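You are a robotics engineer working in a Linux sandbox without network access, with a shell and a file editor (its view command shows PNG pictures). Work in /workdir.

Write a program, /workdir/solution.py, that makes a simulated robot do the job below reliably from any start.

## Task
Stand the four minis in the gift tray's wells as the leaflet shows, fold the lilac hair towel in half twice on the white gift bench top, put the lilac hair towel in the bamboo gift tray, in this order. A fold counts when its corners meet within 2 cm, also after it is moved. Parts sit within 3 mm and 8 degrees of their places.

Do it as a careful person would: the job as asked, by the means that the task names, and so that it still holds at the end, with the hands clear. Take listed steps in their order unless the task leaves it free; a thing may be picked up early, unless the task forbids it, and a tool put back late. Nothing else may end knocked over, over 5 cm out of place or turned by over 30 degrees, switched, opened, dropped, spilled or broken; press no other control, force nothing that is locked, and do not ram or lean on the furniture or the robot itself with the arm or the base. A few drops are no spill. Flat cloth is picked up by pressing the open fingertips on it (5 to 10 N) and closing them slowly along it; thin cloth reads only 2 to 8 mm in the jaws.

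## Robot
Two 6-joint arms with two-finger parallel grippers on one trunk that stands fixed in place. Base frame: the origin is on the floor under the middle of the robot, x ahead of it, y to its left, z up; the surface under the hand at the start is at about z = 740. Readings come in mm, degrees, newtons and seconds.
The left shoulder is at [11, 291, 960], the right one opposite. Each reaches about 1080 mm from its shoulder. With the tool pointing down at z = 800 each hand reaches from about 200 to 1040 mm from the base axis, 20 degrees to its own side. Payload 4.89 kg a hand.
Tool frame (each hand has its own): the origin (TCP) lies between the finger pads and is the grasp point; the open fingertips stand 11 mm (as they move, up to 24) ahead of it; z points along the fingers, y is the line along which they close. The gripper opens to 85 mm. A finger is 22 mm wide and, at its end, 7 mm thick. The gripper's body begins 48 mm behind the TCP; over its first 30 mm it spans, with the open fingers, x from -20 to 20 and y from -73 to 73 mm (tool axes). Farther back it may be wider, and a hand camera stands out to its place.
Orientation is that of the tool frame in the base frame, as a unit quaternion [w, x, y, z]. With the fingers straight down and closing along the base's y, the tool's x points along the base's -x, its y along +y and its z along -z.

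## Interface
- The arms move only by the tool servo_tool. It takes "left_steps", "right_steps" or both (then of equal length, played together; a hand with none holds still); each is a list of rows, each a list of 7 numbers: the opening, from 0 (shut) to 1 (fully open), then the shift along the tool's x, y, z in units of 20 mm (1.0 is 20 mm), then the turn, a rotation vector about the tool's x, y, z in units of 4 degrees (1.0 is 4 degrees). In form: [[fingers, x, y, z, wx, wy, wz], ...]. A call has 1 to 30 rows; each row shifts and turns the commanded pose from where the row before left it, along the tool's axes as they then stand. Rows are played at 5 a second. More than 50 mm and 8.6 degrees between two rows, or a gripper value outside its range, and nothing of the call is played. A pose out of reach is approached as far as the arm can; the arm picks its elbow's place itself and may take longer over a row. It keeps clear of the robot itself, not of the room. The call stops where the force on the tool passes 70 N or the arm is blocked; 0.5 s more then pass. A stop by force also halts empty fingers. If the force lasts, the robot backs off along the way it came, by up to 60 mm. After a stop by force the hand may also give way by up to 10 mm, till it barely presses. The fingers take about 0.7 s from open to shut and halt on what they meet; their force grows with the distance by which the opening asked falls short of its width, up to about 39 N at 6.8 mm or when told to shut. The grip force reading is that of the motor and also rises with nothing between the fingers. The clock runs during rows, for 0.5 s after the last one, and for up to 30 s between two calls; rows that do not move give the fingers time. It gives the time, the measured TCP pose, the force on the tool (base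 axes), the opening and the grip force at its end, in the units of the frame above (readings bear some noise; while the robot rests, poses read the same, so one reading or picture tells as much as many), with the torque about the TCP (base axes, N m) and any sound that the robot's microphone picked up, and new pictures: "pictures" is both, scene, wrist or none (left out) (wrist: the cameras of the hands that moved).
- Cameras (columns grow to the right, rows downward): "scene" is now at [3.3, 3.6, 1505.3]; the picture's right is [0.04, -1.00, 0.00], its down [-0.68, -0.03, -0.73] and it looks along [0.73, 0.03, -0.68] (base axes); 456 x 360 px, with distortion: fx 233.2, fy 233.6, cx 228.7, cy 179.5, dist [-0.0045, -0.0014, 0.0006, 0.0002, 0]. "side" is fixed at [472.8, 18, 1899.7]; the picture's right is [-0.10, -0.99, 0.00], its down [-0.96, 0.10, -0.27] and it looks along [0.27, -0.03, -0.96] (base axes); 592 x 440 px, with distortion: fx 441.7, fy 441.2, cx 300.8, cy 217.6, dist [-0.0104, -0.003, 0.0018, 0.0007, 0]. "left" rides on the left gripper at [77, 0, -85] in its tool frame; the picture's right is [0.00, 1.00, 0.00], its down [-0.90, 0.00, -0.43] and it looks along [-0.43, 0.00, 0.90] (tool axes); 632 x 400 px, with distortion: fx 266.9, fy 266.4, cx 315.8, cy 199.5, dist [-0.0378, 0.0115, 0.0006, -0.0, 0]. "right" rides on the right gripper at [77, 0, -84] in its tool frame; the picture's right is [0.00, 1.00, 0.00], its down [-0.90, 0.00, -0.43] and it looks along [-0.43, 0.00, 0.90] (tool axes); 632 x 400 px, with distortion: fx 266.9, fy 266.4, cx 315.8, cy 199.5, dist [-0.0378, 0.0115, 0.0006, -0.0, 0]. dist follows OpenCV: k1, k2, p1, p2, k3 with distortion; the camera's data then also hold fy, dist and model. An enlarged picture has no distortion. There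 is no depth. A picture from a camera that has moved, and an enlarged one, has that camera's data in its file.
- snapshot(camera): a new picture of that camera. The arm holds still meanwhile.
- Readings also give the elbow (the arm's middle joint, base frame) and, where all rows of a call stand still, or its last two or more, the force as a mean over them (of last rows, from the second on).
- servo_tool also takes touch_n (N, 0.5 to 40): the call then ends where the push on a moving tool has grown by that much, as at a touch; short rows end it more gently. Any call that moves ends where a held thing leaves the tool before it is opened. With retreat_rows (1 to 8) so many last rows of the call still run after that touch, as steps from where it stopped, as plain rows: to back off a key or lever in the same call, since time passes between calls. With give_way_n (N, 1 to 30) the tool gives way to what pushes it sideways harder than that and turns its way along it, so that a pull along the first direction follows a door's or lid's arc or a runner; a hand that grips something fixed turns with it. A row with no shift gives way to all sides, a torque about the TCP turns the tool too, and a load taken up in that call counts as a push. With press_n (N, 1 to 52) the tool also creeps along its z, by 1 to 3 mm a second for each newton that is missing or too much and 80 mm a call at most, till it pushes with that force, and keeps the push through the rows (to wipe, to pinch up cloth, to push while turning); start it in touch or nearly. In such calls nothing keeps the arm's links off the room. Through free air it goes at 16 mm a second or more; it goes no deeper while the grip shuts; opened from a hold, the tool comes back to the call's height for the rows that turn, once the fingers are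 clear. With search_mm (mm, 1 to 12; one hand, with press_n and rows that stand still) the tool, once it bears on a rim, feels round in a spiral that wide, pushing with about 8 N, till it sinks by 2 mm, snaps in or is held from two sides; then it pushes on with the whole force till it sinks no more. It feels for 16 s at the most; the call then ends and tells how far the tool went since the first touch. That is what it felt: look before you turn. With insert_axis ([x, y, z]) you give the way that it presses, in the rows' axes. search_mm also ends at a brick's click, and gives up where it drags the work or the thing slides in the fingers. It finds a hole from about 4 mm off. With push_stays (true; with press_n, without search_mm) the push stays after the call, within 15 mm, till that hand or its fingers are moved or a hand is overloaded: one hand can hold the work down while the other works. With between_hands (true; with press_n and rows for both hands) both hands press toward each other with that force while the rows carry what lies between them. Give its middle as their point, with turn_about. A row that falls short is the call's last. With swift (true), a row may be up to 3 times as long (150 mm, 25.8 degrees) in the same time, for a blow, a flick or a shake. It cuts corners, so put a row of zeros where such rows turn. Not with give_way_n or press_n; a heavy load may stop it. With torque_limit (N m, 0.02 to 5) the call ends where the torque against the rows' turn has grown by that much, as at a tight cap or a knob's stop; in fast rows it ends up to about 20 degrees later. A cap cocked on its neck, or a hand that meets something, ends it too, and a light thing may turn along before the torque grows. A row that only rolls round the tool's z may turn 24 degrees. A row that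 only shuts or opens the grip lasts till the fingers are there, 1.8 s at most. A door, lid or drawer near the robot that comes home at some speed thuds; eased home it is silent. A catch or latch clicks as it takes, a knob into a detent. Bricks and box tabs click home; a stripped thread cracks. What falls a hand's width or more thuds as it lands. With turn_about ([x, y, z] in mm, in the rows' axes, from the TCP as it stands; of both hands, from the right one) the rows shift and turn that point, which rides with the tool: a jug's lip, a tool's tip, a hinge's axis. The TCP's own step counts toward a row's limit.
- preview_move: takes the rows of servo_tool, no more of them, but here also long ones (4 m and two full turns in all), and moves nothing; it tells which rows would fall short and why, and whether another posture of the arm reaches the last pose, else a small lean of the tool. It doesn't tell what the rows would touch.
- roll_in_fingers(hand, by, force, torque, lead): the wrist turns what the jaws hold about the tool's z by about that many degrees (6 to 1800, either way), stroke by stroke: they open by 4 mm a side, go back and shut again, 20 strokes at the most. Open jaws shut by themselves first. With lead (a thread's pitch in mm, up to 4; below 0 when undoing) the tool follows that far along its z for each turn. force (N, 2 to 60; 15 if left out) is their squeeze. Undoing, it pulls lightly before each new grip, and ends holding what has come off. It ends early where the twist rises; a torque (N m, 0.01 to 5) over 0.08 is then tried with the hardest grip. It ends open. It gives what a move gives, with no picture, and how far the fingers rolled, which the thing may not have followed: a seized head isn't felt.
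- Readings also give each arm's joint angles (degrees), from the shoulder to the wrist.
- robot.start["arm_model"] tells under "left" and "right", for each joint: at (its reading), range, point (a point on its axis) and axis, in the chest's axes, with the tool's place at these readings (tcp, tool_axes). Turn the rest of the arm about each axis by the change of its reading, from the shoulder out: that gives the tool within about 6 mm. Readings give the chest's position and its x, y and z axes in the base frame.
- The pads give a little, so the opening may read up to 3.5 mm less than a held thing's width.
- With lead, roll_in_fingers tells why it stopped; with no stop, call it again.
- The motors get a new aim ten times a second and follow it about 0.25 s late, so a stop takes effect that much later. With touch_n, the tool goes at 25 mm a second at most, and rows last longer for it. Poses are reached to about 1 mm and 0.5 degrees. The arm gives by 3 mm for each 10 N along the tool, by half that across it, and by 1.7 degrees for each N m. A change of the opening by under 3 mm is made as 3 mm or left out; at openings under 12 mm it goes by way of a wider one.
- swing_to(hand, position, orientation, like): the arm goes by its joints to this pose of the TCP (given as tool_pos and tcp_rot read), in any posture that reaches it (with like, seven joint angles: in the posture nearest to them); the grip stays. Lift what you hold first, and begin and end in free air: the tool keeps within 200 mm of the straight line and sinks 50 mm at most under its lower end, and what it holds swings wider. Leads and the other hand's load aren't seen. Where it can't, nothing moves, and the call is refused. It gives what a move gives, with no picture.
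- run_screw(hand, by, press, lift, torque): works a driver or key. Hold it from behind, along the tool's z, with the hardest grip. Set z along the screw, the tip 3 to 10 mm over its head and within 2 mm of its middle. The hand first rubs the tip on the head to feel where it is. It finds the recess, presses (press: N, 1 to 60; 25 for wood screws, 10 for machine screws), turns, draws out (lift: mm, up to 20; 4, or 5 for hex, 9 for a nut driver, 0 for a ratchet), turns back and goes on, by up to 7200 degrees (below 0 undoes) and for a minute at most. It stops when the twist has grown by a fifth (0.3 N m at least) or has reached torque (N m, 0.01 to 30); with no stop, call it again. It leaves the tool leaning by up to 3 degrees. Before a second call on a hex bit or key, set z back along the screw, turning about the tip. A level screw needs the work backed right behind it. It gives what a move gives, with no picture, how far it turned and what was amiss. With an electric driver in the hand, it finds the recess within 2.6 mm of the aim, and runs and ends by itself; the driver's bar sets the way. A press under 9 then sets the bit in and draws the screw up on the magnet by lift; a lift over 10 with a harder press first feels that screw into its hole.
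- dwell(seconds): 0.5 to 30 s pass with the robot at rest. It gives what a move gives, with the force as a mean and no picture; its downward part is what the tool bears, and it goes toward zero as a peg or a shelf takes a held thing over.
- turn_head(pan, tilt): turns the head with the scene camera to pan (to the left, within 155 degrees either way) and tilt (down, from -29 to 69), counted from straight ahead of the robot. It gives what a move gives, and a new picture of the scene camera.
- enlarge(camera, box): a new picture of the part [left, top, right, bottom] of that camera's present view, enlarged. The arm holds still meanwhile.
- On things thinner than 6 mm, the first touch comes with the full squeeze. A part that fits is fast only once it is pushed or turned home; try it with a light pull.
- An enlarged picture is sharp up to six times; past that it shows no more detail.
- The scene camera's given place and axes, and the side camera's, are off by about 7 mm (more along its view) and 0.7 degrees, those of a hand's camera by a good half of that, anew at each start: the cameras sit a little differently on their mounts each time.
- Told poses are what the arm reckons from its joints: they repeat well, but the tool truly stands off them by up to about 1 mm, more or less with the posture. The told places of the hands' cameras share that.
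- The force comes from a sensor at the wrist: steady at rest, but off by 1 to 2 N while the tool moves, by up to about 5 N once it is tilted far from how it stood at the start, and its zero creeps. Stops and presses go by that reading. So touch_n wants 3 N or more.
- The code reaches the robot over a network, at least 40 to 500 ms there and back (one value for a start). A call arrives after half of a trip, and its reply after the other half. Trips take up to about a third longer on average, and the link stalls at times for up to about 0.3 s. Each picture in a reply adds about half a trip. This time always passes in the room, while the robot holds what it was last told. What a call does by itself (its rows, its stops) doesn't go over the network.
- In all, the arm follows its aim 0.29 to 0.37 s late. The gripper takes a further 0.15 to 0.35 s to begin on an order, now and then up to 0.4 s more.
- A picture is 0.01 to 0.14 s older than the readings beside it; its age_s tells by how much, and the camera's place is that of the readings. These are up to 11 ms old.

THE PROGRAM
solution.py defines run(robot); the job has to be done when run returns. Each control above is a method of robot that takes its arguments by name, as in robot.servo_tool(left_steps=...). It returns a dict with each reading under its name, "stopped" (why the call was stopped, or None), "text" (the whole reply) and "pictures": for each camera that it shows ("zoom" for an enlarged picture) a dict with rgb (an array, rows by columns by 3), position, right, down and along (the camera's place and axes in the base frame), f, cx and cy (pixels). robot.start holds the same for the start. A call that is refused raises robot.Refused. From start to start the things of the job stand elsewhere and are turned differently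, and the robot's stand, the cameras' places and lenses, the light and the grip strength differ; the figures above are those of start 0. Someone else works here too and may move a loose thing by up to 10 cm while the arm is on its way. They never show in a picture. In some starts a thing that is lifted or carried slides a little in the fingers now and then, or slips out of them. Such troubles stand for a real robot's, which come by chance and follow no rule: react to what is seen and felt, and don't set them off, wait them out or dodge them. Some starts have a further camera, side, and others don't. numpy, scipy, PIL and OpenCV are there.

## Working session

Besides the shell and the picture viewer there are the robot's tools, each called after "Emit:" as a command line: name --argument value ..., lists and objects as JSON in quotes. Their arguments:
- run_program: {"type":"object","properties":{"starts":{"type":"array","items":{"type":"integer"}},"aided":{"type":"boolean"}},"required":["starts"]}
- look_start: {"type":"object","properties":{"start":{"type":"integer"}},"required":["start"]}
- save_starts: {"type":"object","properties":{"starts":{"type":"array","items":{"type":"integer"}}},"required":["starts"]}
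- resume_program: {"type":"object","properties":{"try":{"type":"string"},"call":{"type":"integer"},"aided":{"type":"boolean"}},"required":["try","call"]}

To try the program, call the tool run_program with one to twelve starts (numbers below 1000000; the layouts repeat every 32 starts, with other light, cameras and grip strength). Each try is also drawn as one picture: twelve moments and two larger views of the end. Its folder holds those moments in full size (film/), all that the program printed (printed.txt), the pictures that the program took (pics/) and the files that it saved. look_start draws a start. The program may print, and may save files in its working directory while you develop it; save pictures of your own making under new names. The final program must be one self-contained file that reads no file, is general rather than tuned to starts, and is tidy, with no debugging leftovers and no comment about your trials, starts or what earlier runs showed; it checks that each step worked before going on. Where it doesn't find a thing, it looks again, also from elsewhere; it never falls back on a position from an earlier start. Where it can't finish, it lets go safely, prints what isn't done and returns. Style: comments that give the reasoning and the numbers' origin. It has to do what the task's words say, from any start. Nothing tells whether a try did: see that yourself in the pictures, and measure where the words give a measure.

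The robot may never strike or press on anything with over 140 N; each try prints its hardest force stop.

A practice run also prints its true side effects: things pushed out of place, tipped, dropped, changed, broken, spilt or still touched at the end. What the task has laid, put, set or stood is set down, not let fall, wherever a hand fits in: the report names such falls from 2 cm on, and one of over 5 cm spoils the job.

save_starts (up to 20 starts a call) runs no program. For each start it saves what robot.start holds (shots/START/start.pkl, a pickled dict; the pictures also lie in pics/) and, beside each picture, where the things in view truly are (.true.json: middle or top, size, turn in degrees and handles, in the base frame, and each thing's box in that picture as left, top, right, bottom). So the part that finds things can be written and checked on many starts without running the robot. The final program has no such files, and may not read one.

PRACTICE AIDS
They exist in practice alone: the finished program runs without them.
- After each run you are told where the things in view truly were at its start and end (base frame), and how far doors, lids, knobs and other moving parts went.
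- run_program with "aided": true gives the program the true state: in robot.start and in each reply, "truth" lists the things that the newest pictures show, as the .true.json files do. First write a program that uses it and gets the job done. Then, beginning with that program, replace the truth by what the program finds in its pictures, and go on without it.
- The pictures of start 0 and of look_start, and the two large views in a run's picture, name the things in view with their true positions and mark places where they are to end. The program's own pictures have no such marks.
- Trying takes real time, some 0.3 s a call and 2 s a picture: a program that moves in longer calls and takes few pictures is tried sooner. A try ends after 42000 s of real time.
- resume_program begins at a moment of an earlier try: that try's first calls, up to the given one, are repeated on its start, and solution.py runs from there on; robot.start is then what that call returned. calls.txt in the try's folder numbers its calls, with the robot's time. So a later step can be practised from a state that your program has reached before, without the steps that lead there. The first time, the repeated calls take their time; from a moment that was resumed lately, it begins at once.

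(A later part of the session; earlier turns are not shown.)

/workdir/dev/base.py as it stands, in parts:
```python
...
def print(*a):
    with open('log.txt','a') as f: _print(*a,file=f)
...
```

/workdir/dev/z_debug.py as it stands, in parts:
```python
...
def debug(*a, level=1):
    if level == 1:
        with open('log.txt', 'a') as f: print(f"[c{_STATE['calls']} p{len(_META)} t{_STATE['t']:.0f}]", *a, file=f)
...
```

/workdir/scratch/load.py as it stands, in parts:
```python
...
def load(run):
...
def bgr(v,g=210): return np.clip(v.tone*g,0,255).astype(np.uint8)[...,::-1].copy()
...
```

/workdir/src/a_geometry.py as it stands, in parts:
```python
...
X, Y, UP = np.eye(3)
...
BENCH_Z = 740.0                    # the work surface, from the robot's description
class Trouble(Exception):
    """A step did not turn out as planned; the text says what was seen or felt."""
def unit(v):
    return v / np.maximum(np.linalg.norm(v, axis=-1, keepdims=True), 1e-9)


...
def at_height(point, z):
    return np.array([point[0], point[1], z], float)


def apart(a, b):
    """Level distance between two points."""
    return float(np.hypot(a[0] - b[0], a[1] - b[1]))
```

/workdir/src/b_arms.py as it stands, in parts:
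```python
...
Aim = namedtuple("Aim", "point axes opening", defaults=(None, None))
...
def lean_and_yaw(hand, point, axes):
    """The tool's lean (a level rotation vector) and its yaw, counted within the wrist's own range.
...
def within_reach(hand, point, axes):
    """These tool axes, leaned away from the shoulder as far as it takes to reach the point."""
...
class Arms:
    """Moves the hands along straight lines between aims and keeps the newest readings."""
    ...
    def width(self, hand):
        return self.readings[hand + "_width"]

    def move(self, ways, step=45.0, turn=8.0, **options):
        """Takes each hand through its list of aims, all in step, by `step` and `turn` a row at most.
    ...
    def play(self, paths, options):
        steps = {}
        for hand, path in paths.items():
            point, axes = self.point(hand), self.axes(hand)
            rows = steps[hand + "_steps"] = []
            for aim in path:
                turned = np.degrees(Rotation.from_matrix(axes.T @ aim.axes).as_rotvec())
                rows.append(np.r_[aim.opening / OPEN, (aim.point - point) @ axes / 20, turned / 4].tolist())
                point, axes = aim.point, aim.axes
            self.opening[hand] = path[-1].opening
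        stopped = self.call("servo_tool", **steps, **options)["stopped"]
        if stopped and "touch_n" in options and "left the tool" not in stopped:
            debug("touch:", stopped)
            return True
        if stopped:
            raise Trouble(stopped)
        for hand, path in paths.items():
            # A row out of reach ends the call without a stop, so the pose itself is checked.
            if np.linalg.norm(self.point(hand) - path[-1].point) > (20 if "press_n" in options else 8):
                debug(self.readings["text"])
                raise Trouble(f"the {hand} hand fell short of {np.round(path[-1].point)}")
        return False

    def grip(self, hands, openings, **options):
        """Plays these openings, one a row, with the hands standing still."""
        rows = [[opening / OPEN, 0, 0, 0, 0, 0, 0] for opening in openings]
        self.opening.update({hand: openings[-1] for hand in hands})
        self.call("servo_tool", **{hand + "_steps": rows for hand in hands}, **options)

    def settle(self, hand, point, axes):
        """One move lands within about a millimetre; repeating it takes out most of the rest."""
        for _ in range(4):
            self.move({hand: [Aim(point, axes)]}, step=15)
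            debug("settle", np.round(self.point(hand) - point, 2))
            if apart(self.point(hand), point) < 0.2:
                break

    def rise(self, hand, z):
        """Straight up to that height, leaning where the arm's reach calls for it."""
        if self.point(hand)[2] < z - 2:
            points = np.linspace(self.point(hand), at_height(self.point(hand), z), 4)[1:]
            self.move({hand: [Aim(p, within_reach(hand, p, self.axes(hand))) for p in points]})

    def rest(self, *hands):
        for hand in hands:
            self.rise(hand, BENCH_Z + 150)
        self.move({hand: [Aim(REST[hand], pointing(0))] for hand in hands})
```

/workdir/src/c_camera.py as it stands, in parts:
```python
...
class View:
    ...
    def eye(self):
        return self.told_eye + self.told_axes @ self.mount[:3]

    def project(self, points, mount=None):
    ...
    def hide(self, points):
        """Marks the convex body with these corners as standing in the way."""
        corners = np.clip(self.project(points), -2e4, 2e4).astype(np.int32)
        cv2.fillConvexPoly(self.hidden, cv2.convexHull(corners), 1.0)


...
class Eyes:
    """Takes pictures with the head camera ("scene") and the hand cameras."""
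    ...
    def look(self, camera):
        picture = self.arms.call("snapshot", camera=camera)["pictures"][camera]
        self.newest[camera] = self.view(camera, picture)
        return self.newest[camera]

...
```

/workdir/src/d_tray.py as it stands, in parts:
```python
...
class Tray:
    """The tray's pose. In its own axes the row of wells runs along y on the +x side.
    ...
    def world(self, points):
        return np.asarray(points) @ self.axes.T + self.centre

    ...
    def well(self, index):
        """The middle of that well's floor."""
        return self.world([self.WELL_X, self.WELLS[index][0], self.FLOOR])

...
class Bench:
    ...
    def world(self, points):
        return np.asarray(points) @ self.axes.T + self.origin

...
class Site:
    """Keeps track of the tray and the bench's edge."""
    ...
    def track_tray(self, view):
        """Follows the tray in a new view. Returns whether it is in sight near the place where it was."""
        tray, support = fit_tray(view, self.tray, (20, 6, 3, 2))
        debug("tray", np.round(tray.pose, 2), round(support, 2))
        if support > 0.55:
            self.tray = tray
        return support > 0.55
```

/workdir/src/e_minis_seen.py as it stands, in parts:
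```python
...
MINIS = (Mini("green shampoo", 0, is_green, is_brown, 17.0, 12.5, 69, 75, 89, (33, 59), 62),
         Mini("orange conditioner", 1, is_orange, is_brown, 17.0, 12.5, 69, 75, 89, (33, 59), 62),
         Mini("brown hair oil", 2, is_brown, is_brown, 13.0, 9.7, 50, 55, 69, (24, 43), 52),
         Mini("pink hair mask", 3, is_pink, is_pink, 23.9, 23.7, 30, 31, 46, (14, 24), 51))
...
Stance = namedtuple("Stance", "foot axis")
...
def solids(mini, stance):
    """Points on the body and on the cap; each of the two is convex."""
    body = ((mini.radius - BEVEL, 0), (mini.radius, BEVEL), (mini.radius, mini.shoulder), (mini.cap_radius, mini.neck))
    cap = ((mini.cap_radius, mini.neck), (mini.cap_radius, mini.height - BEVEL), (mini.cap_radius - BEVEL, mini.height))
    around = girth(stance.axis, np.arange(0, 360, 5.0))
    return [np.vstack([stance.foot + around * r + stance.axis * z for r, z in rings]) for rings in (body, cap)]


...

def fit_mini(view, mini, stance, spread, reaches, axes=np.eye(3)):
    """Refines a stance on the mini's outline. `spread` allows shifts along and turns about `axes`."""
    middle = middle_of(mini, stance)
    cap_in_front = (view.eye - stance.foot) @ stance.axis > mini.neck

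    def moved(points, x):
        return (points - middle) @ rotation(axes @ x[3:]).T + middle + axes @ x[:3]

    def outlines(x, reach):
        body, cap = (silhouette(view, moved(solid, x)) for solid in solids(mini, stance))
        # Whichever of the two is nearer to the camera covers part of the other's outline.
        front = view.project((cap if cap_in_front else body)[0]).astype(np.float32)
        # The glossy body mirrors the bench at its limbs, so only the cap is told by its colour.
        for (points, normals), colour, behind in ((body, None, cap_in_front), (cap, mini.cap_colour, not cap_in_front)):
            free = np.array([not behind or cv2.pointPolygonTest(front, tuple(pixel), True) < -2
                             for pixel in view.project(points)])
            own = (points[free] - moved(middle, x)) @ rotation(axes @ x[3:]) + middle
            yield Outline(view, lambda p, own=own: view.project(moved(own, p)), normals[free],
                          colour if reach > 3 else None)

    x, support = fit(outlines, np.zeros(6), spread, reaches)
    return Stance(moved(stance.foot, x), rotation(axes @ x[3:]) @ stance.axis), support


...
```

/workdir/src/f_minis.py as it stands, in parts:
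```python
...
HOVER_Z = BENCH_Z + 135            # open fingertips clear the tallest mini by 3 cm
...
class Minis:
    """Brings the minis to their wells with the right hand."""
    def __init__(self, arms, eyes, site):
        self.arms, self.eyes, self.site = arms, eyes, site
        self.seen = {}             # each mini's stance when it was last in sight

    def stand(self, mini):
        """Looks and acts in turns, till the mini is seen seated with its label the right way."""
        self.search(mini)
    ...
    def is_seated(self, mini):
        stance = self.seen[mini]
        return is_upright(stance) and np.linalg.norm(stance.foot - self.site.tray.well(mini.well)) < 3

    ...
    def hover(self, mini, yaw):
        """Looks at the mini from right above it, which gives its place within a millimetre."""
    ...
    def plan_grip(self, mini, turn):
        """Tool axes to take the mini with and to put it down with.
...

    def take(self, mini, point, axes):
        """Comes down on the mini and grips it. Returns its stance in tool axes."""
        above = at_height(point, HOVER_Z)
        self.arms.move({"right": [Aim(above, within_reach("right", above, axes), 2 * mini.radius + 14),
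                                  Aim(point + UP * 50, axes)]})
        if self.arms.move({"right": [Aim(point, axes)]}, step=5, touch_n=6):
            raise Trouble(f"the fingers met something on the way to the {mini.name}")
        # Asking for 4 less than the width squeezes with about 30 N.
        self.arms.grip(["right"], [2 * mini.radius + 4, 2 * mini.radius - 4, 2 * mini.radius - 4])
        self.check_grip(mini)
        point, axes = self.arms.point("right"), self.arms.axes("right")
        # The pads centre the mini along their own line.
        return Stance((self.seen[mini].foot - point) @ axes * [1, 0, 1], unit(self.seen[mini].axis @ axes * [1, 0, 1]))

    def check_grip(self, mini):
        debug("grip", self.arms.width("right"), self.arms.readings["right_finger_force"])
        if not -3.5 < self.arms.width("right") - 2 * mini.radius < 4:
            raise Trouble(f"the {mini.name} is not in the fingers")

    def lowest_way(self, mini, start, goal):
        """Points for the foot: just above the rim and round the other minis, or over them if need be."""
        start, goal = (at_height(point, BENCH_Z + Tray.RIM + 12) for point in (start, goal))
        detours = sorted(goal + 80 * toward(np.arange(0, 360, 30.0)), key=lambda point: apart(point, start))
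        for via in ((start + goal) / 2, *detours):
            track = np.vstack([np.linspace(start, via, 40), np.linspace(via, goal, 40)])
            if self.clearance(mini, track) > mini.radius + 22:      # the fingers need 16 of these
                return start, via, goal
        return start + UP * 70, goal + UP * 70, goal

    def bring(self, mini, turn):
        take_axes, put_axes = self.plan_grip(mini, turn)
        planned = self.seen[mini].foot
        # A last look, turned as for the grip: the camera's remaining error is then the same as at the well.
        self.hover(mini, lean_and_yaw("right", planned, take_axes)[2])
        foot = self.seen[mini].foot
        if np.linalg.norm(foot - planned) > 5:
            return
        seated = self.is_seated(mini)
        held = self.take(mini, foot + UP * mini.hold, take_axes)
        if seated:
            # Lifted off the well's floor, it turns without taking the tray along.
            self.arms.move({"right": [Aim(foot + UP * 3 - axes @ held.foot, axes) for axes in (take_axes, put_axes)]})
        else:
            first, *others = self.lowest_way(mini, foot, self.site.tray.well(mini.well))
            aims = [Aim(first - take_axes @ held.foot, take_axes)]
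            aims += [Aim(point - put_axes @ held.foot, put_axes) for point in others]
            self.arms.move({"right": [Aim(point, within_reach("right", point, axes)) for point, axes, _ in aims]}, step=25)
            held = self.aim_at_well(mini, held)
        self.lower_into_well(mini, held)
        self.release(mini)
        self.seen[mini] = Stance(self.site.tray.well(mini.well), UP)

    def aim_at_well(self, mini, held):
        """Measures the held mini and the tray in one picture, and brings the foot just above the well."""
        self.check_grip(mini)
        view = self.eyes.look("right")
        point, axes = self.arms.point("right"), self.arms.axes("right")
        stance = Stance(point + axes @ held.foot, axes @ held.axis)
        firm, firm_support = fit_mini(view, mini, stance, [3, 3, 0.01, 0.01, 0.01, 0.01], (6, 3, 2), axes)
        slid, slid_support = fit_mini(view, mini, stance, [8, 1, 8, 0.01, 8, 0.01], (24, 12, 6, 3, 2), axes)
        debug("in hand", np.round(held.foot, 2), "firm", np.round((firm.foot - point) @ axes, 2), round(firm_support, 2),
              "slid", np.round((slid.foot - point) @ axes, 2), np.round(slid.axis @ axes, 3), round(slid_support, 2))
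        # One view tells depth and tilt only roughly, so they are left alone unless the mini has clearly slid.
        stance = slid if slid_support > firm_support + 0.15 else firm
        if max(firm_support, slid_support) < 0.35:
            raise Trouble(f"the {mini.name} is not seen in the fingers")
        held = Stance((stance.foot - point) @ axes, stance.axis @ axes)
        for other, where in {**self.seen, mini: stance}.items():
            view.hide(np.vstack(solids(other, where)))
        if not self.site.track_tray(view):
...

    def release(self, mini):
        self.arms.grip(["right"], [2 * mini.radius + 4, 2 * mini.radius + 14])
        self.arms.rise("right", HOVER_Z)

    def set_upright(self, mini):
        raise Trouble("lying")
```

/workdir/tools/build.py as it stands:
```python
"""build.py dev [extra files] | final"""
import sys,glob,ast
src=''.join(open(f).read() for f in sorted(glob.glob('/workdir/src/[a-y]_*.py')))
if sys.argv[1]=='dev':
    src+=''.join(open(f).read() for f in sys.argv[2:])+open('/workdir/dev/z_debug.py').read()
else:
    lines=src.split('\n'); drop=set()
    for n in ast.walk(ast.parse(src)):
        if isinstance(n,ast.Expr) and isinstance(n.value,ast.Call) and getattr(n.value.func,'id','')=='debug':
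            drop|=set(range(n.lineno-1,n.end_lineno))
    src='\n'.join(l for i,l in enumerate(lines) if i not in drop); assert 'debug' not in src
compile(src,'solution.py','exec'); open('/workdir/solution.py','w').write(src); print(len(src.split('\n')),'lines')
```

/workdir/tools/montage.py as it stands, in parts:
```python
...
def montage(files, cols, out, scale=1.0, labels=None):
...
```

View /workdir/scratch/m.png

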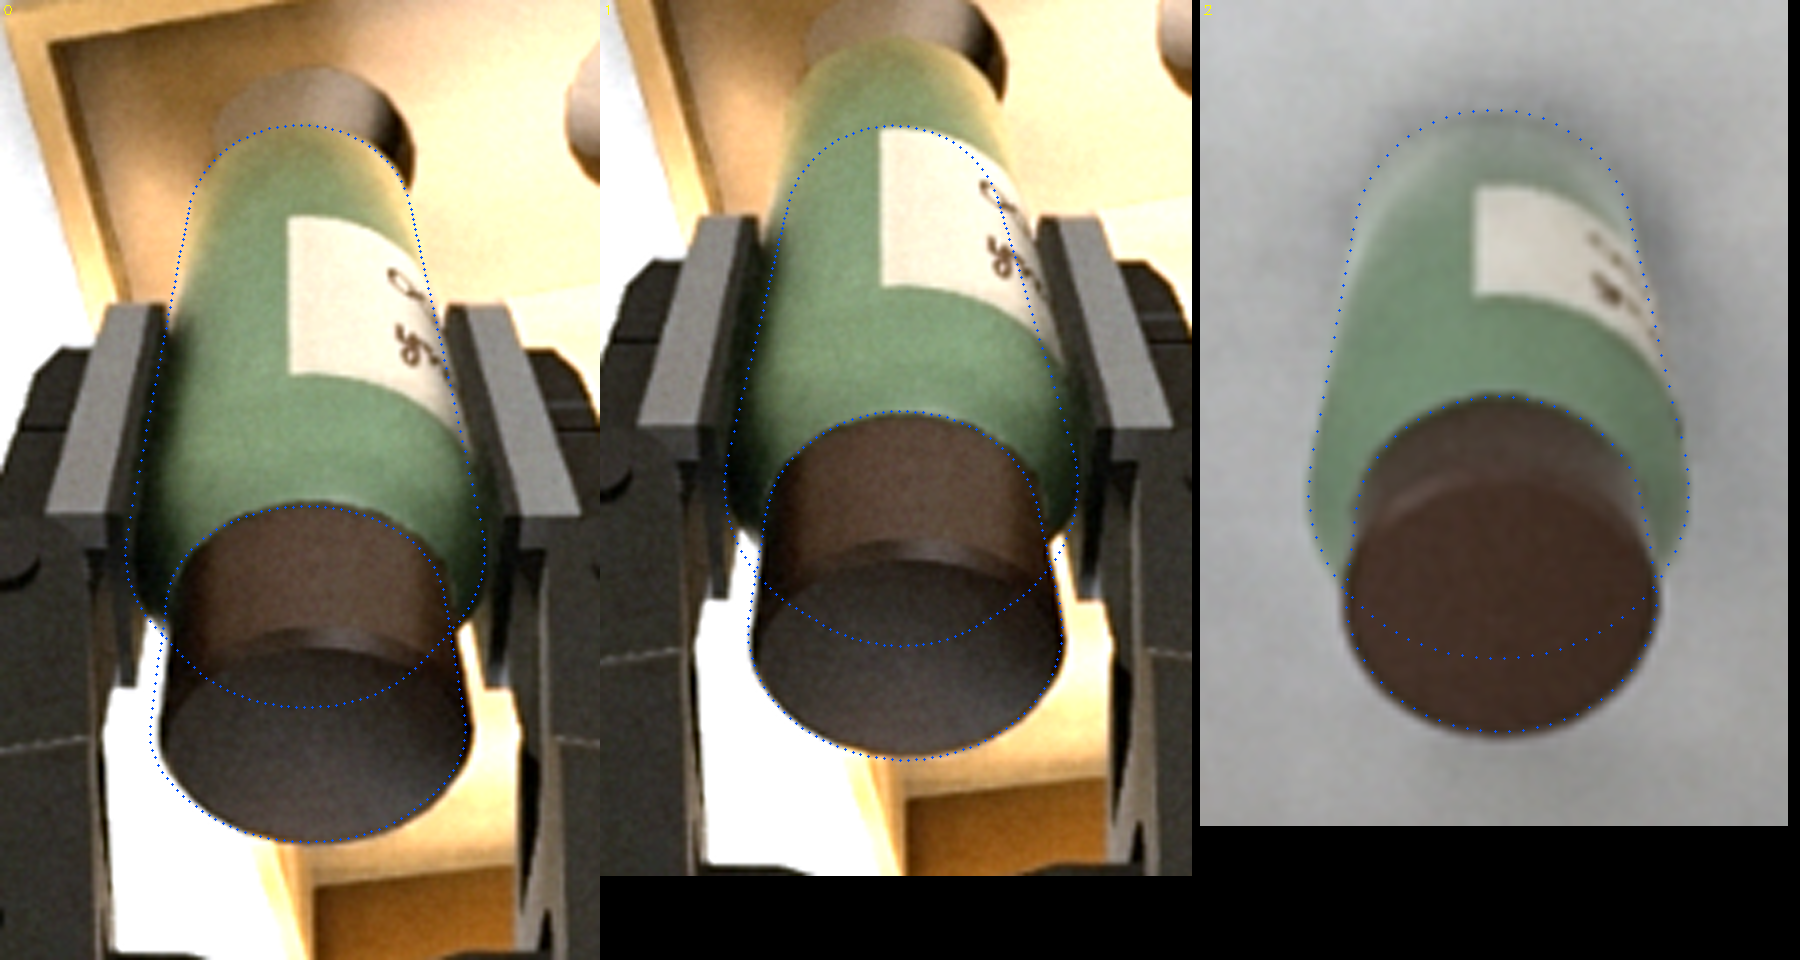

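```bash
cd /workdir && python3 - <<'EOF'
p='src/f_minis.py'; s=open(p).read()
a=s.index('    def bring(self'); b=s.index('    def release(self')
s=s[:a]+'''    def bring(self, mini, turn):
        """Takes the mini to its well, turning it on the way. Returns early if things are not as planned."""
        take_axes, put_axes = self.plan_grip(mini, turn)
        planned = self.seen[mini].foot
        # A last look, turned as for the grip: the camera's remaining error is then the same as at the well.
        self.hover(mini, lean_and_yaw("right", planned, take_axes)[2])
        foot = self.seen[mini].foot
        if np.linalg.norm(foot - planned) > 5:
            return
        self.take(mini, foot + UP * mini.hold, take_axes)
        if self.is_seated(mini):
            # Lifted off the well's floor, it turns without taking the tray along.
            self.carry([(foot + UP * 3, take_axes), (foot + UP * 3, put_axes)])
        else:
            cap = self.cap_in_view(self.eyes.look("right"))
            first, *others = self.lowest_way(mini, foot, self.site.tray.well(mini.well))
            self.carry([(first, take_axes), *((point, put_axes) for point in others)])
            view = self.eyes.look("right")
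            # Four pixels are 1.3 mm at the cap; the foot's bevel forgives that much.
            if np.linalg.norm(self.cap_in_view(view) - cap) > 4:
                raise Trouble(f"the {mini.name} has slid in the fingers")
            for other, stance in self.seen.items():
                view.hide(np.vstack(solids(other, stance)))
            if not self.site.track_tray(view):
                raise Trouble("the tray is not where it was")
            mouth = self.site.tray.well(mini.well) + UP * (Tray.BLOCK - Tray.FLOOR)
            self.carry([(mouth + UP * 14, put_axes)])
            self.arms.settle("right", mouth + UP * 5 - put_axes @ self.held.foot, put_axes)
        self.lower_into_well(mini)
        self.release()

    def carry(self, stations):
        """Takes the held mini's foot through these (point, tool axes)."""
        self.arms.move({"right": [Aim(foot - axes @ self.held.foot, within_reach("right", foot - axes @ self.held.foot, axes))
                                  for foot, axes in stations]}, step=25)
        self.note_held()

    def cap_in_view(self, view):
        """Where the held mini's cap is in the hand camera's picture. It stays there unless the mini slides."""
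        mini = self.holding
        stance, support = fit_mini(view, mini, self.seen[mini], [9, 9, 0.01, 0.01, 0.01, 0.01], (14, 6, 3, 2),
                                   self.arms.axes("right"), with_body=False)
        debug("cap", np.round((stance.foot - self.seen[mini].foot) @ self.arms.axes("right"), 2), round(support, 2),
              view.project(stance.foot + stance.axis * mini.neck))
        return view.project(stance.foot + stance.axis * mini.neck)

    def lower(self, floor):
        """Lowers the held mini till it bears on something. Returns how far above `floor` its foot is then."""
        drop = self.seen[self.holding].foot[2] - floor + 2
        # Rows of 1.6 mm keep the push near 12 N at the touch, although a stop comes 0.3 s late.
        self.arms.move({"right": [Aim(self.arms.point("right") - UP * drop)]}, step=1.6, touch_n=4)
        self.note_held()
        debug("lowered", self.seen[self.holding].foot - self.site.tray.well(self.holding.well), self.arms.readings["right_contact_force"])
        return self.seen[self.holding].foot[2] - floor

    def lower_into_well(self, mini):
        """A well is 18 deep. If the mini bears before half of that, it is on the rim, and the hand feels for the well."""
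        floor = self.site.tray.well(mini.well)[2]
        if self.lower(floor) > 9:
            self.arms.grip(["right"], [self.arms.opening["right"]] * 5, press_n=8, search_mm=4,
                           insert_axis=(-UP @ self.arms.axes("right")).tolist())
            debug("searched", self.arms.readings["stopped"], self.arms.readings.get("the right tool went since the first touch"))
            self.note_held()
            if self.lower(floor) > 9:
                raise Trouble(f"the {mini.name} does not go into its well")

'''+s[b:]
a=s.index('    def release(self'); b=s.index('    def set_upright')
s=s[:a]+'''    def release(self):
        width, self.holding = 2 * self.holding.radius, None
        self.arms.grip(["right"], [width + 4, width + 14])
        self.arms.rise("right", HOVER_Z)

    def let_go(self):
        """Stands a mini that is still in the fingers in the tray's empty compartment."""
        if self.holding and self.is_gripped():
            foot, axes = self.seen[self.holding].foot, self.arms.axes("right")
            place = self.site.tray.world([Tray.BAY_X, 0, Tray.FLOOR])
            self.carry([(point, axes) for point in self.lowest_way(self.holding, foot, place)])
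            self.lower(BENCH_Z)
            self.release()
        self.holding = None

'''+s[b:]
a=s.index('    def take(self'); b=s.index('    def lowest_way')
s=s[:a]+'''    def take(self, mini, point, axes):
        """Comes down on the mini and grips it."""
        above = at_height(point, HOVER_Z)
        self.arms.move({"right": [Aim(above, within_reach("right", above, axes), 2 * mini.radius + 14),
                                  Aim(point + UP * 50, axes)]})
        if self.arms.move({"right": [Aim(point, axes)]}, step=5, touch_n=6):
            raise Trouble(f"the fingers met something on the way to the {mini.name}")
        # Asking for 5 less than the width gives a firm grip, short of the hardest.
        self.arms.grip(["right"], [2 * mini.radius + 4, 2 * mini.radius - 5, 2 * mini.radius - 5])
        point, axes = self.arms.point("right"), self.arms.axes("right")
        centred = np.array([1, 0, 1])      # the pads centre the mini along their own line
        self.holding = mini
        self.held = Stance((self.seen[mini].foot - point) @ axes * centred, unit(self.seen[mini].axis @ axes * centred))
        self.note_held()

    def is_gripped(self):
        return -3.5 < self.arms.width("right") - 2 * self.holding.radius < 4

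    def note_held(self):
        """Checks that the mini is still in the fingers, and notes where that puts it."""
        if not self.is_gripped():
            raise Trouble(f"the {self.holding.name} is not in the fingers")
        point, axes = self.arms.point("right"), self.arms.axes("right")
        self.seen[self.holding] = Stance(point + axes @ self.held.foot, axes @ self.held.axis)

'''+s[b:]
s=s.replace('''last in sight
''','''last in sight
        self.holding = None        # the mini in the fingers,
        self.held = None           # and its stance in tool axes
''')
open(p,'w').write(s)
p='src/e_minis_seen.py'; s=open(p).read()
s=s.replace("reaches, axes=np.eye(3)):","reaches, axes=np.eye(3), with_body=True):")
s=s.replace("        for (points, normals), colour, behind in ((body, None, cap_in_front), (cap, mini.cap_colour, not cap_in_front)):","        parts = [(cap, mini.cap_colour, not cap_in_front)] + [(body, None, cap_in_front)] * with_body\n        for (points, normals), colour, behind in parts:")
open(p,'w').write(s)
p='src/b_arms.py'; s=open(p).read()
s=s.replace("if apart(self.point(hand), point) < 0.2:","if apart(self.point(hand), point) < 0.4:").replace('''            debug("touch:", stopped)\n''','')
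open(p,'w').write(s)
EOF
cat > src/y_run.py <<'EOF'


# ---------------------------------------------------------------------------------------------
# The job
# ---------------------------------------------------------------------------------------------

def attempt(step, let_go, tries):
    """Runs a step till it works. Each step begins by looking, so it can take over from a failed try."""
    for _ in range(tries):
        try:
            step()
            return True
        except Trouble as trouble:
            print(f"Trouble: {trouble}")
            debug("TROUBLE", trouble)
        try:
            let_go()
        except Trouble as trouble:
            print(f"Trouble while letting go: {trouble}")
    return False


def run(robot):
    arms = Arms(robot)
    eyes = Eyes(arms)
    site = Site(arms, eyes)
    minis = Minis(arms, eyes, site)
    attempt(site.survey, minis.let_go, 3)
    for mini in MINIS:
        if not attempt(lambda: minis.stand(mini), minis.let_go, 3): break
    arms.rest("right")
EOF
python3 tools/build.py dev
```

```text
1168 lines
```

Emit:
run_program --starts '[4,18]'

```text
start 4: the program ran to its end; ended at 245 s after 120 calls; force stops 0; side effects: none; picture: runs/016_start4/film.png
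truly, at the start (base frame, mm): bamboo gift tray middle [802.0, -175.0, 756.0], turned -89.0 degrees; green mini shampoo bottle middle [720.0, -432.0, 784.0], turned 107.0 degrees; orange mini conditioner bottle middle [626.0, -440.0, 784.0], turned 168.0 degrees; brown mini hair oil bottle middle [633.0, -258.0, 774.0], turned 172.0 degrees; pink mini hair mask jar middle [884.0, -466.0, 763.0], turned 173.0 degrees; lilac hair towel middle [859.0, 282.0, 743.0], its own corners [[689.0, 83.0, 743.0], [979.0, 48.0, 743.0], [1032.0, 483.0, 743.0], [735.0, 516.0, 745.0]], 99% lying open; white gift bench top top [910.0, 100.0, 740.0], turned -90.0 degrees; bamboo gift tray top [801.0, -144.0, 746.0], turned -89.0 degrees
truly, at the end (base frame, mm): bamboo gift tray middle [801.0, -175.0, 756.0], turned -89.0 degrees; green mini shampoo bottle middle [896.0, -272.0, 790.0], turned -90.0 degrees; orange mini conditioner bottle middle [835.0, -273.0, 790.0], turned -89.0 degrees; brown mini hair oil bottle middle [778.0, -274.0, 780.0], turned -91.0 degrees; pink mini hair mask jar middle [715.0, -275.0, 769.0], turned -88.0 degrees; lilac hair towel middle [859.0, 282.0, 743.0], its own corners [[689.0, 83.0, 743.0], [979.0, 48.0, 743.0], [1032.0, 483.0, 743.0], [735.0, 516.0, 745.0]], 99% lying open; white gift bench top top [910.0, 100.0, 740.0], turned -90.0 degrees; bamboo gift tray top [801.0, -144.0, 746.0], turned -89.0 degrees
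Trouble: the tray is not where it was
Trouble: the tray is not where it was
Trouble: the tray is not where it was

start 18: the program ran to its end; ended at 546 s after 229 calls; force stops 0; side effects: none; picture: runs/016_start18/film.png
truly, at the start (base frame, mm): bamboo gift tray middle [763.0, -226.0, 756.0], turned -86.0 degrees; green mini shampoo bottle middle [747.0, -417.0, 784.0], turned -96.0 degrees; orange mini conditioner bottle middle [823.0, -441.0, 784.0], turned -109.0 degrees; brown mini hair oil bottle middle [947.0, -458.0, 774.0], turned 20.0 degrees; pink mini hair mask jar middle [676.0, -512.0, 763.0], turned -119.0 degrees; lilac hair towel middle [861.0, 212.0, 743.0], its own corners [[644.0, 65.0, 743.0], [915.0, -45.0, 743.0], [1081.0, 360.0, 743.0], [804.0, 471.0, 745.0]], 99% lying open; white gift bench top top [910.0, 0.0, 740.0], turned -90.0 degrees; bamboo gift tray top [760.0, -195.0, 746.0], turned -86.0 degrees
truly, at the end (base frame, mm): bamboo gift tray middle [763.0, -226.0, 756.0], turned -86.0 degrees; green mini shampoo bottle middle [863.0, -318.0, 790.0], turned -84.0 degrees; orange mini conditioner bottle middle [802.0, -322.0, 790.0], turned -87.0 degrees; brown mini hair oil bottle middle [744.0, -326.0, 780.0], turned -87.0 degrees; pink mini hair mask jar middle [682.0, -330.0, 769.0], turned -89.0 degrees; lilac hair towel middle [861.0, 212.0, 743.0], its own corners [[644.0, 65.0, 743.0], [915.0, -45.0, 743.0], [1081.0, 360.0, 743.0], [804.0, 471.0, 745.0]], 99% lying open; white gift bench top top [910.0, 0.0, 740.0], turned -90.0 degrees; bamboo gift tray top [760.0, -195.0, 746.0], turned -86.0 degrees
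Trouble: the orange conditioner has slid in the fingers
Trouble: the orange conditioner has slid in the fingers
Trouble: the brown hair oil is not where it was
Trouble: the brown hair oil has slid in the fingers
Trouble: the tray is not where it was
Trouble: the tray is not where it was
Trouble: the tray is not where it was
```

```bash
cd /workdir; for s in 4 18; do grep -v "well side" runs/016_start$s/log.txt | cut -c1-170 | head -70; done
```

```text
[c13 p7 t22] calibrated [ 803.62 -174.59  -88.57  601.06    0.26   -1.43    0.19    2.05    0.01   -0.13   -0.36   -2.07   -9.09    7.65    0.25   -0.39   -0.02] 0.916738
[c16 p9 t23] seen green shampoo [ 724.9 -433.3  740. ] [0. 0. 1.]
[c18 p10 t31] seen green shampoo [ 721.5 -432.8  740.1] [-0. -0.  1.]
[c18 p10 t31] label 18.5 1.5
[c18 p10 t31] plan 162.92875967110393 0.0 0 30
[c20 p11 t35] seen green shampoo [ 721.8 -432.7  740.2] [-0. -0.  1.]
[c24 p12 t45] cap [-0.11  0.31 -0.  ] 0.39 [320.82 305.27]
[c26 p13 t51] cap [ 0.48  0.37 -0.  ] 0.5 [320.92 304.82]
[c26 p13 t51] tray [ 802.12 -174.99  -88.48] 0.72
[c28 p13 t53] settle [-0.24 -0.12 -0.35]
[c29 p13 t57] lowered [0.23 0.05 0.65] [-0.5, 0.5, 0.5]
[c33 p14 t65] tray [ 803.54 -175.62  -88.55] 0.83
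[c33 p14 t65] seen green shampoo [ 898.3 -272.3  746.2] [-0. -0.  1.]
[c33 p14 t65] label 178.5 2.5
[c37 p16 t72] seen orange conditioner [ 630.3 -441.7  740. ] [0. 0. 1.]
[c39 p17 t79] seen orange conditioner [ 626.9 -440.4  740.1] [-0. -0.  1.]
[c41 p18 t84] seen orange conditioner [ 626.7 -439.3  740.1] [-0.  0.  1.]
[c41 p18 t84] label 77.5 1.5
[c41 p18 t84] plan 103.93381029011476 0.0 0 19
[c43 p19 t88] seen orange conditioner [ 627.1 -440.2  740.1] [-0. -0.  1.]
[c47 p20 t96] cap [ 0.29  0.78 -0.  ] 0.48 [322.07 306.36]
[c49 p21 t101] cap [ 0.62  0.27 -0.  ] 0.44 [320.96 306.19]
[c49 p21 t101] tray [ 802.27 -174.51  -88.5 ] 0.74
[c51 p21 t104] settle [-0.25 -0.49  0.03]
[c52 p21 t105] settle [ 0.45  0.61 -0.07]
[c53 p21 t106] settle [-0.25 -0.39 -0.27]
[c54 p21 t107] settle [-0.65  0.21  0.93]
[c55 p21 t111] lowered [-0.36 -0.11  0.43] [-0.4, 0.0, -0.2]
[c59 p22 t118] tray [ 803.28 -175.28  -88.59] 0.73
[c59 p22 t118] seen orange conditioner [ 836.8 -273.2  746.2] [-0. -0.  1.]
[c59 p22 t118] label -177.0 1.0
[c63 p24 t124] seen brown hair oil [ 636.8 -257.8  740. ] [ 0. -0.  1.]
[c65 p25 t132] seen brown hair oil [ 634.5 -257.8  740. ] [-0. -0.  1.]
[c67 p26 t138] seen brown hair oil [ 634.  -256.8  740. ] [-0.  0.  1.]
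[c67 p26 t138] label 83.5 1.5
[c67 p26 t138] plan 97.94404447649498 0.0 0 17
[c69 p27 t142] seen brown hair oil [ 634.2 -257.9  740. ] [-0. -0.  1.]
[c73 p28 t150] cap [-0.52  0.54 -0.  ] 0.72 [321.03 288.02]
[c75 p29 t155] cap [-0.03  0.77 -0.  ] 0.89 [321.78 287.92]
[c75 p29 t155] tray [ 802.62 -174.25  -88.59] 0.85
[c77 p29 t156] settle [ 0.27  0.01 -0.16]
[c78 p29 t161] lowered [ 0.25 -0.08  0.04] [-0.5, 0.7, 1.1]
[c82 p30 t167] tray [ 803.68 -175.06  -88.59] 0.65
[c82 p30 t167] seen brown hair oil [ 779.8 -273.9  746. ] [-0.  0.  1.]
[c82 p30 t167] label 178.5 1.5
[c86 p32 t174] seen pink hair mask [ 888.1 -466.6  740. ] [-0.  0.  1.]
[c88 p33 t181] seen pink hair mask [ 886.  -466.8  740. ] [-0.  0.  1.]
[c90 p34 t186] seen pink hair mask [ 886.2 -465.2  740.1] [-0.  0.  1.]
[c90 p34 t186] label 83.0 1.0
[c90 p34 t186] plan 98.52300462970607 0.0 0 23
[c92 p35 t191] seen pink hair mask [ 886.3 -466.4  740. ] [-0.  0.  1.]
[c96 p36 t199] cap [ 3.32  1.26 -0.  ] 0.36 [322.1  245.26]
[c98 p37 t203] cap [ 3.71  1.63 -0.  ] 0.43 [322.62 244.95]
[c98 p37 t203] tray [ 801.4  -173.73  -88.44] 0.62
[c100 p37 t205] settle [-0.11 -1.07  0.54]
[c101 p37 t206] settle [-0.01  0.33  0.44]
[c102 p37 t210] lowered [ 0.45  0.26 -0.16] [-0.7, 0.5, -0.4]
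[c106 p38 t217] tray [ 802.61 -175.38  -88.62] 0.47
[c106 p38 t217] TROUBLE the tray is not where it was
[c110 p40 t222] seen pink hair mask [ 719.8 -275.2  746. ] [0. 0. 1.]
[c112 p41 t229] tray [ 802.79 -174.7   -88.59] 0.47
[c112 p41 t229] TROUBLE the tray is not where it was
[c116 p43 t233] seen pink hair mask [ 701.3 -267.6  764. ] [-0. -0.  1.]
[c118 p44 t240] tray [ 802.43 -175.07  -88.52] 0.45
[c118 p44 t240] TROUBLE the tray is not where it was
[c120 p44 t245] end, real 468
[c13 p7 t28] calibrated [ 762.82 -226.72  -85.83  600.44   -0.03   -0.17    1.32   -0.36   -0.3     0.36   -0.33    4.67   -8.83   10.85   -0.78    0.55    0.08] 0.956896
[c16 p9 t30] seen green shampoo [ 748.7 -418.   740. ] [0. 0. 1.]
[c18 p10 t37] seen green shampoo [ 747.6 -417.9  740.1] [-0. -0.  1.]
[c18 p10 t37] label 171.5 1.5
[c18 p10 t37] plan 12.585863111724791 0.0 0 33
[c20 p11 t43] seen green shampoo [ 747.9 -417.1  740.2] [0. 0. 1.]
[c24 p12 t52] cap [-0.39  0.49 -0.  ] 0.54 [315.52 298.02]
[c26 p13 t56] cap [-1.52 -0.18 -0.  ] 0.56 [315.08 299.89]
[c26 p13 t56] tray [ 762.87 -226.45  -85.9 ] 0.85
[c28 p13 t59] settle [-0.17  0.25 -0.35]
[c29 p13 t63] lowered [0.36 0.05 0.15] [0.0, -0.6, 1.2]
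[c33 p14 t70] tray [ 762.15 -226.91  -85.73] 0.74
[c33 p14 t70] seen green shampoo [ 863.1 -318.6  746.2] [-0.  0.  1.]
[c33 p14 t70] label -175.5 2.5
[c37 p16 t78] seen orange conditioner [ 824. -442.  740.] [0. 0. 1.]
[c39 p17 t85] seen orange conditioner [ 823.  -441.7  740.1] [ 0. -0.  1.]
[c39 p17 t85] label 160.0 2.0
[c39 p17 t85] plan 24.07961596148681 0.0 0 17
[c41 p18 t91] seen orange conditioner [ 823.1 -441.1  740.2] [0. 0. 1.]
[c45 p19 t100] cap [-0.63 -0.02 -0.  ] 0.4 [314.82 299.83]
[c47 p20 t104] cap [-2.96 -5.12 -0.  ] 0.27 [299.45 304.56]
[c47 p20 t104] TROUBLE the orange conditioner has slid in the fingers
[c49 p20 t113] lowered [-40.26 127.3    0.05] [-0.1, -0.2, 0.9]
[c55 p22 t122] seen orange conditioner [ 762.9 -195.9  746. ] [0. 0. 1.]
[c57 p23 t129] tray [ 762.89 -226.67  -85.87] 0.9
[c57 p23 t129] seen orange conditioner [ 761.9 -195.7  746.2] [-0. -0.  1.]
[c57 p23 t129] label -172.5 1.5
[c57 p23 t129] plan -3.3730493366057885 -0.0 0 18
[c59 p24 t135] tray [ 762.98 -226.79  -85.87] 1.0
[c59 p24 t135] seen orange conditioner [ 762.  -195.4  746.2] [0. 0. 1.]
[c63 p25 t144] cap [-0.23 -0.09 -0.  ] 0.49 [313.84 299.03]
[c65 p26 t147] cap [-3.5   3.66 -0.  ] 0.25 [324.46 305.13]
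[c65 p26 t147] TROUBLE the orange conditioner has slid in the fingers
[c67 p26 t156] lowered [-41.4  126.6    0.43] [-0.1, 0.0, 0.8]
[c73 p28 t164] seen orange conditioner [ 762.2 -196.1  746. ] [0. 0. 1.]
[c75 p29 t172] tray [ 762.64 -226.66  -85.88] 0.91
[c75 p29 t172] seen orange conditioner [ 760.7 -195.9  746.2] [ 0. -0.  1.]
[c75 p29 t172] label -177.5 1.5
[c75 p29 t172] plan 1.6228725179488777 0.0 0 18
[c77 p30 t178] tray [ 762.72 -226.65  -85.85] 1.0
[c77 p30 t178] seen orange conditioner [ 761.  -195.5  746.2] [0. 0. 1.]
[c81 p31 t186] cap [-0.5  0.3 -0. ] 0.55 [314.97 298.77]
[c83 p32 t189] cap [-0.67  0.13 -0.  ] 0.46 [314.22 298.56]
[c83 p32 t189] tray [ 762.78 -226.2   -85.76] 0.81
[c85 p32 t191] settle [ 0.16 -0.05 -0.18]
[c86 p32 t196] lowered [ 0.43 -0.35  0.12] [-0.1, -0.2, 0.4]
[c90 p33 t203] tray [ 762.71 -226.87  -85.85] 0.73
[c90 p33 t203] seen orange conditioner [ 802.5 -322.7  746.2] [-0. -0.  1.]
[c90 p33 t203] label -175.5 1.5
[c94 p35 t210] seen brown hair oil [ 947.6 -459.8  740. ] [-0.  0.  1.]
[c96 p36 t217] seen brown hair oil [ 946.9 -459.1  740. ] [-0. -0.  1.]
[c98 p37 t223] seen brown hair oil [ 947.  -458.4  740. ] [-0.  0.  1.]
[c98 p37 t223] label -72.0 1.0
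[c98 p37 t223] plan -103.96332452130298 -0.0 0 15
[c104 p40 t238] seen brown hair oil [ 947.5 -459.7  740. ] [-0.  0.  1.]
[c106 p41 t246] seen brown hair oil [ 822.2 -342.8  777. ] [-0.55  0.84 -0.  ]
[c108 p42 t253] tray [ 762.61 -226.2   -85.89] 0.63
[c112 p44 t265] seen brown hair oil [ 947.6 -459.8  740. ] [-0.  0.  1.]
[c112 p44 t265] TROUBLE the brown hair oil is not where it was
[c115 p46 t270] seen brown hair oil [ 947.5 -459.8  740. ] [-0.  0.  1.]
[c117 p47 t277] seen brown hair oil [ 947.  -459.2  740. ] [-0. -0.  1.]
[c119 p48 t282] seen brown hair oil [ 947.1 -458.7  740. ] [0. 0. 1.]
[c119 p48 t282] label -71.5 1.5
[c119 p48 t282] plan -104.46117522435057 -0.0 0 15
[c121 p49 t287] seen brown hair oil [ 946.5 -458.1  740. ] [-0. -0.  1.]
[c125 p50 t296] cap [-0.94  0.7  -0.  ] 0.6 [315.45 280.73]
[c127 p51 t301] cap [ 1.83 -3.41 -0.  ] 0.25 [307.04 274.47]
[c127 p51 t301] TROUBLE the brown hair oil has slid in the fingers
[c129 p51 t310] lowered [ 17.49 130.93  -0.01] [-0.2, 0.4, 1.3]
[c135 p53 t319] seen brown hair oil [ 763.3 -196.4  746. ] [0. 0. 1.]
```

```bash
cd /workdir && cat > scratch/t6.py <<'EOF'
exec(open('/workdir/scratch/load.py').read())
V=load('016_start18'); W=load('016_start4')
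ims=[bgr(V[i],260) for i in (19,20,50,51,38,41)]+[bgr(W[i],260) for i in (36,37,38)]
montage(ims,3,'scratch/m.png',0.85)
EOF
python3 scratch/t6.py
```

```text
(no output)
```

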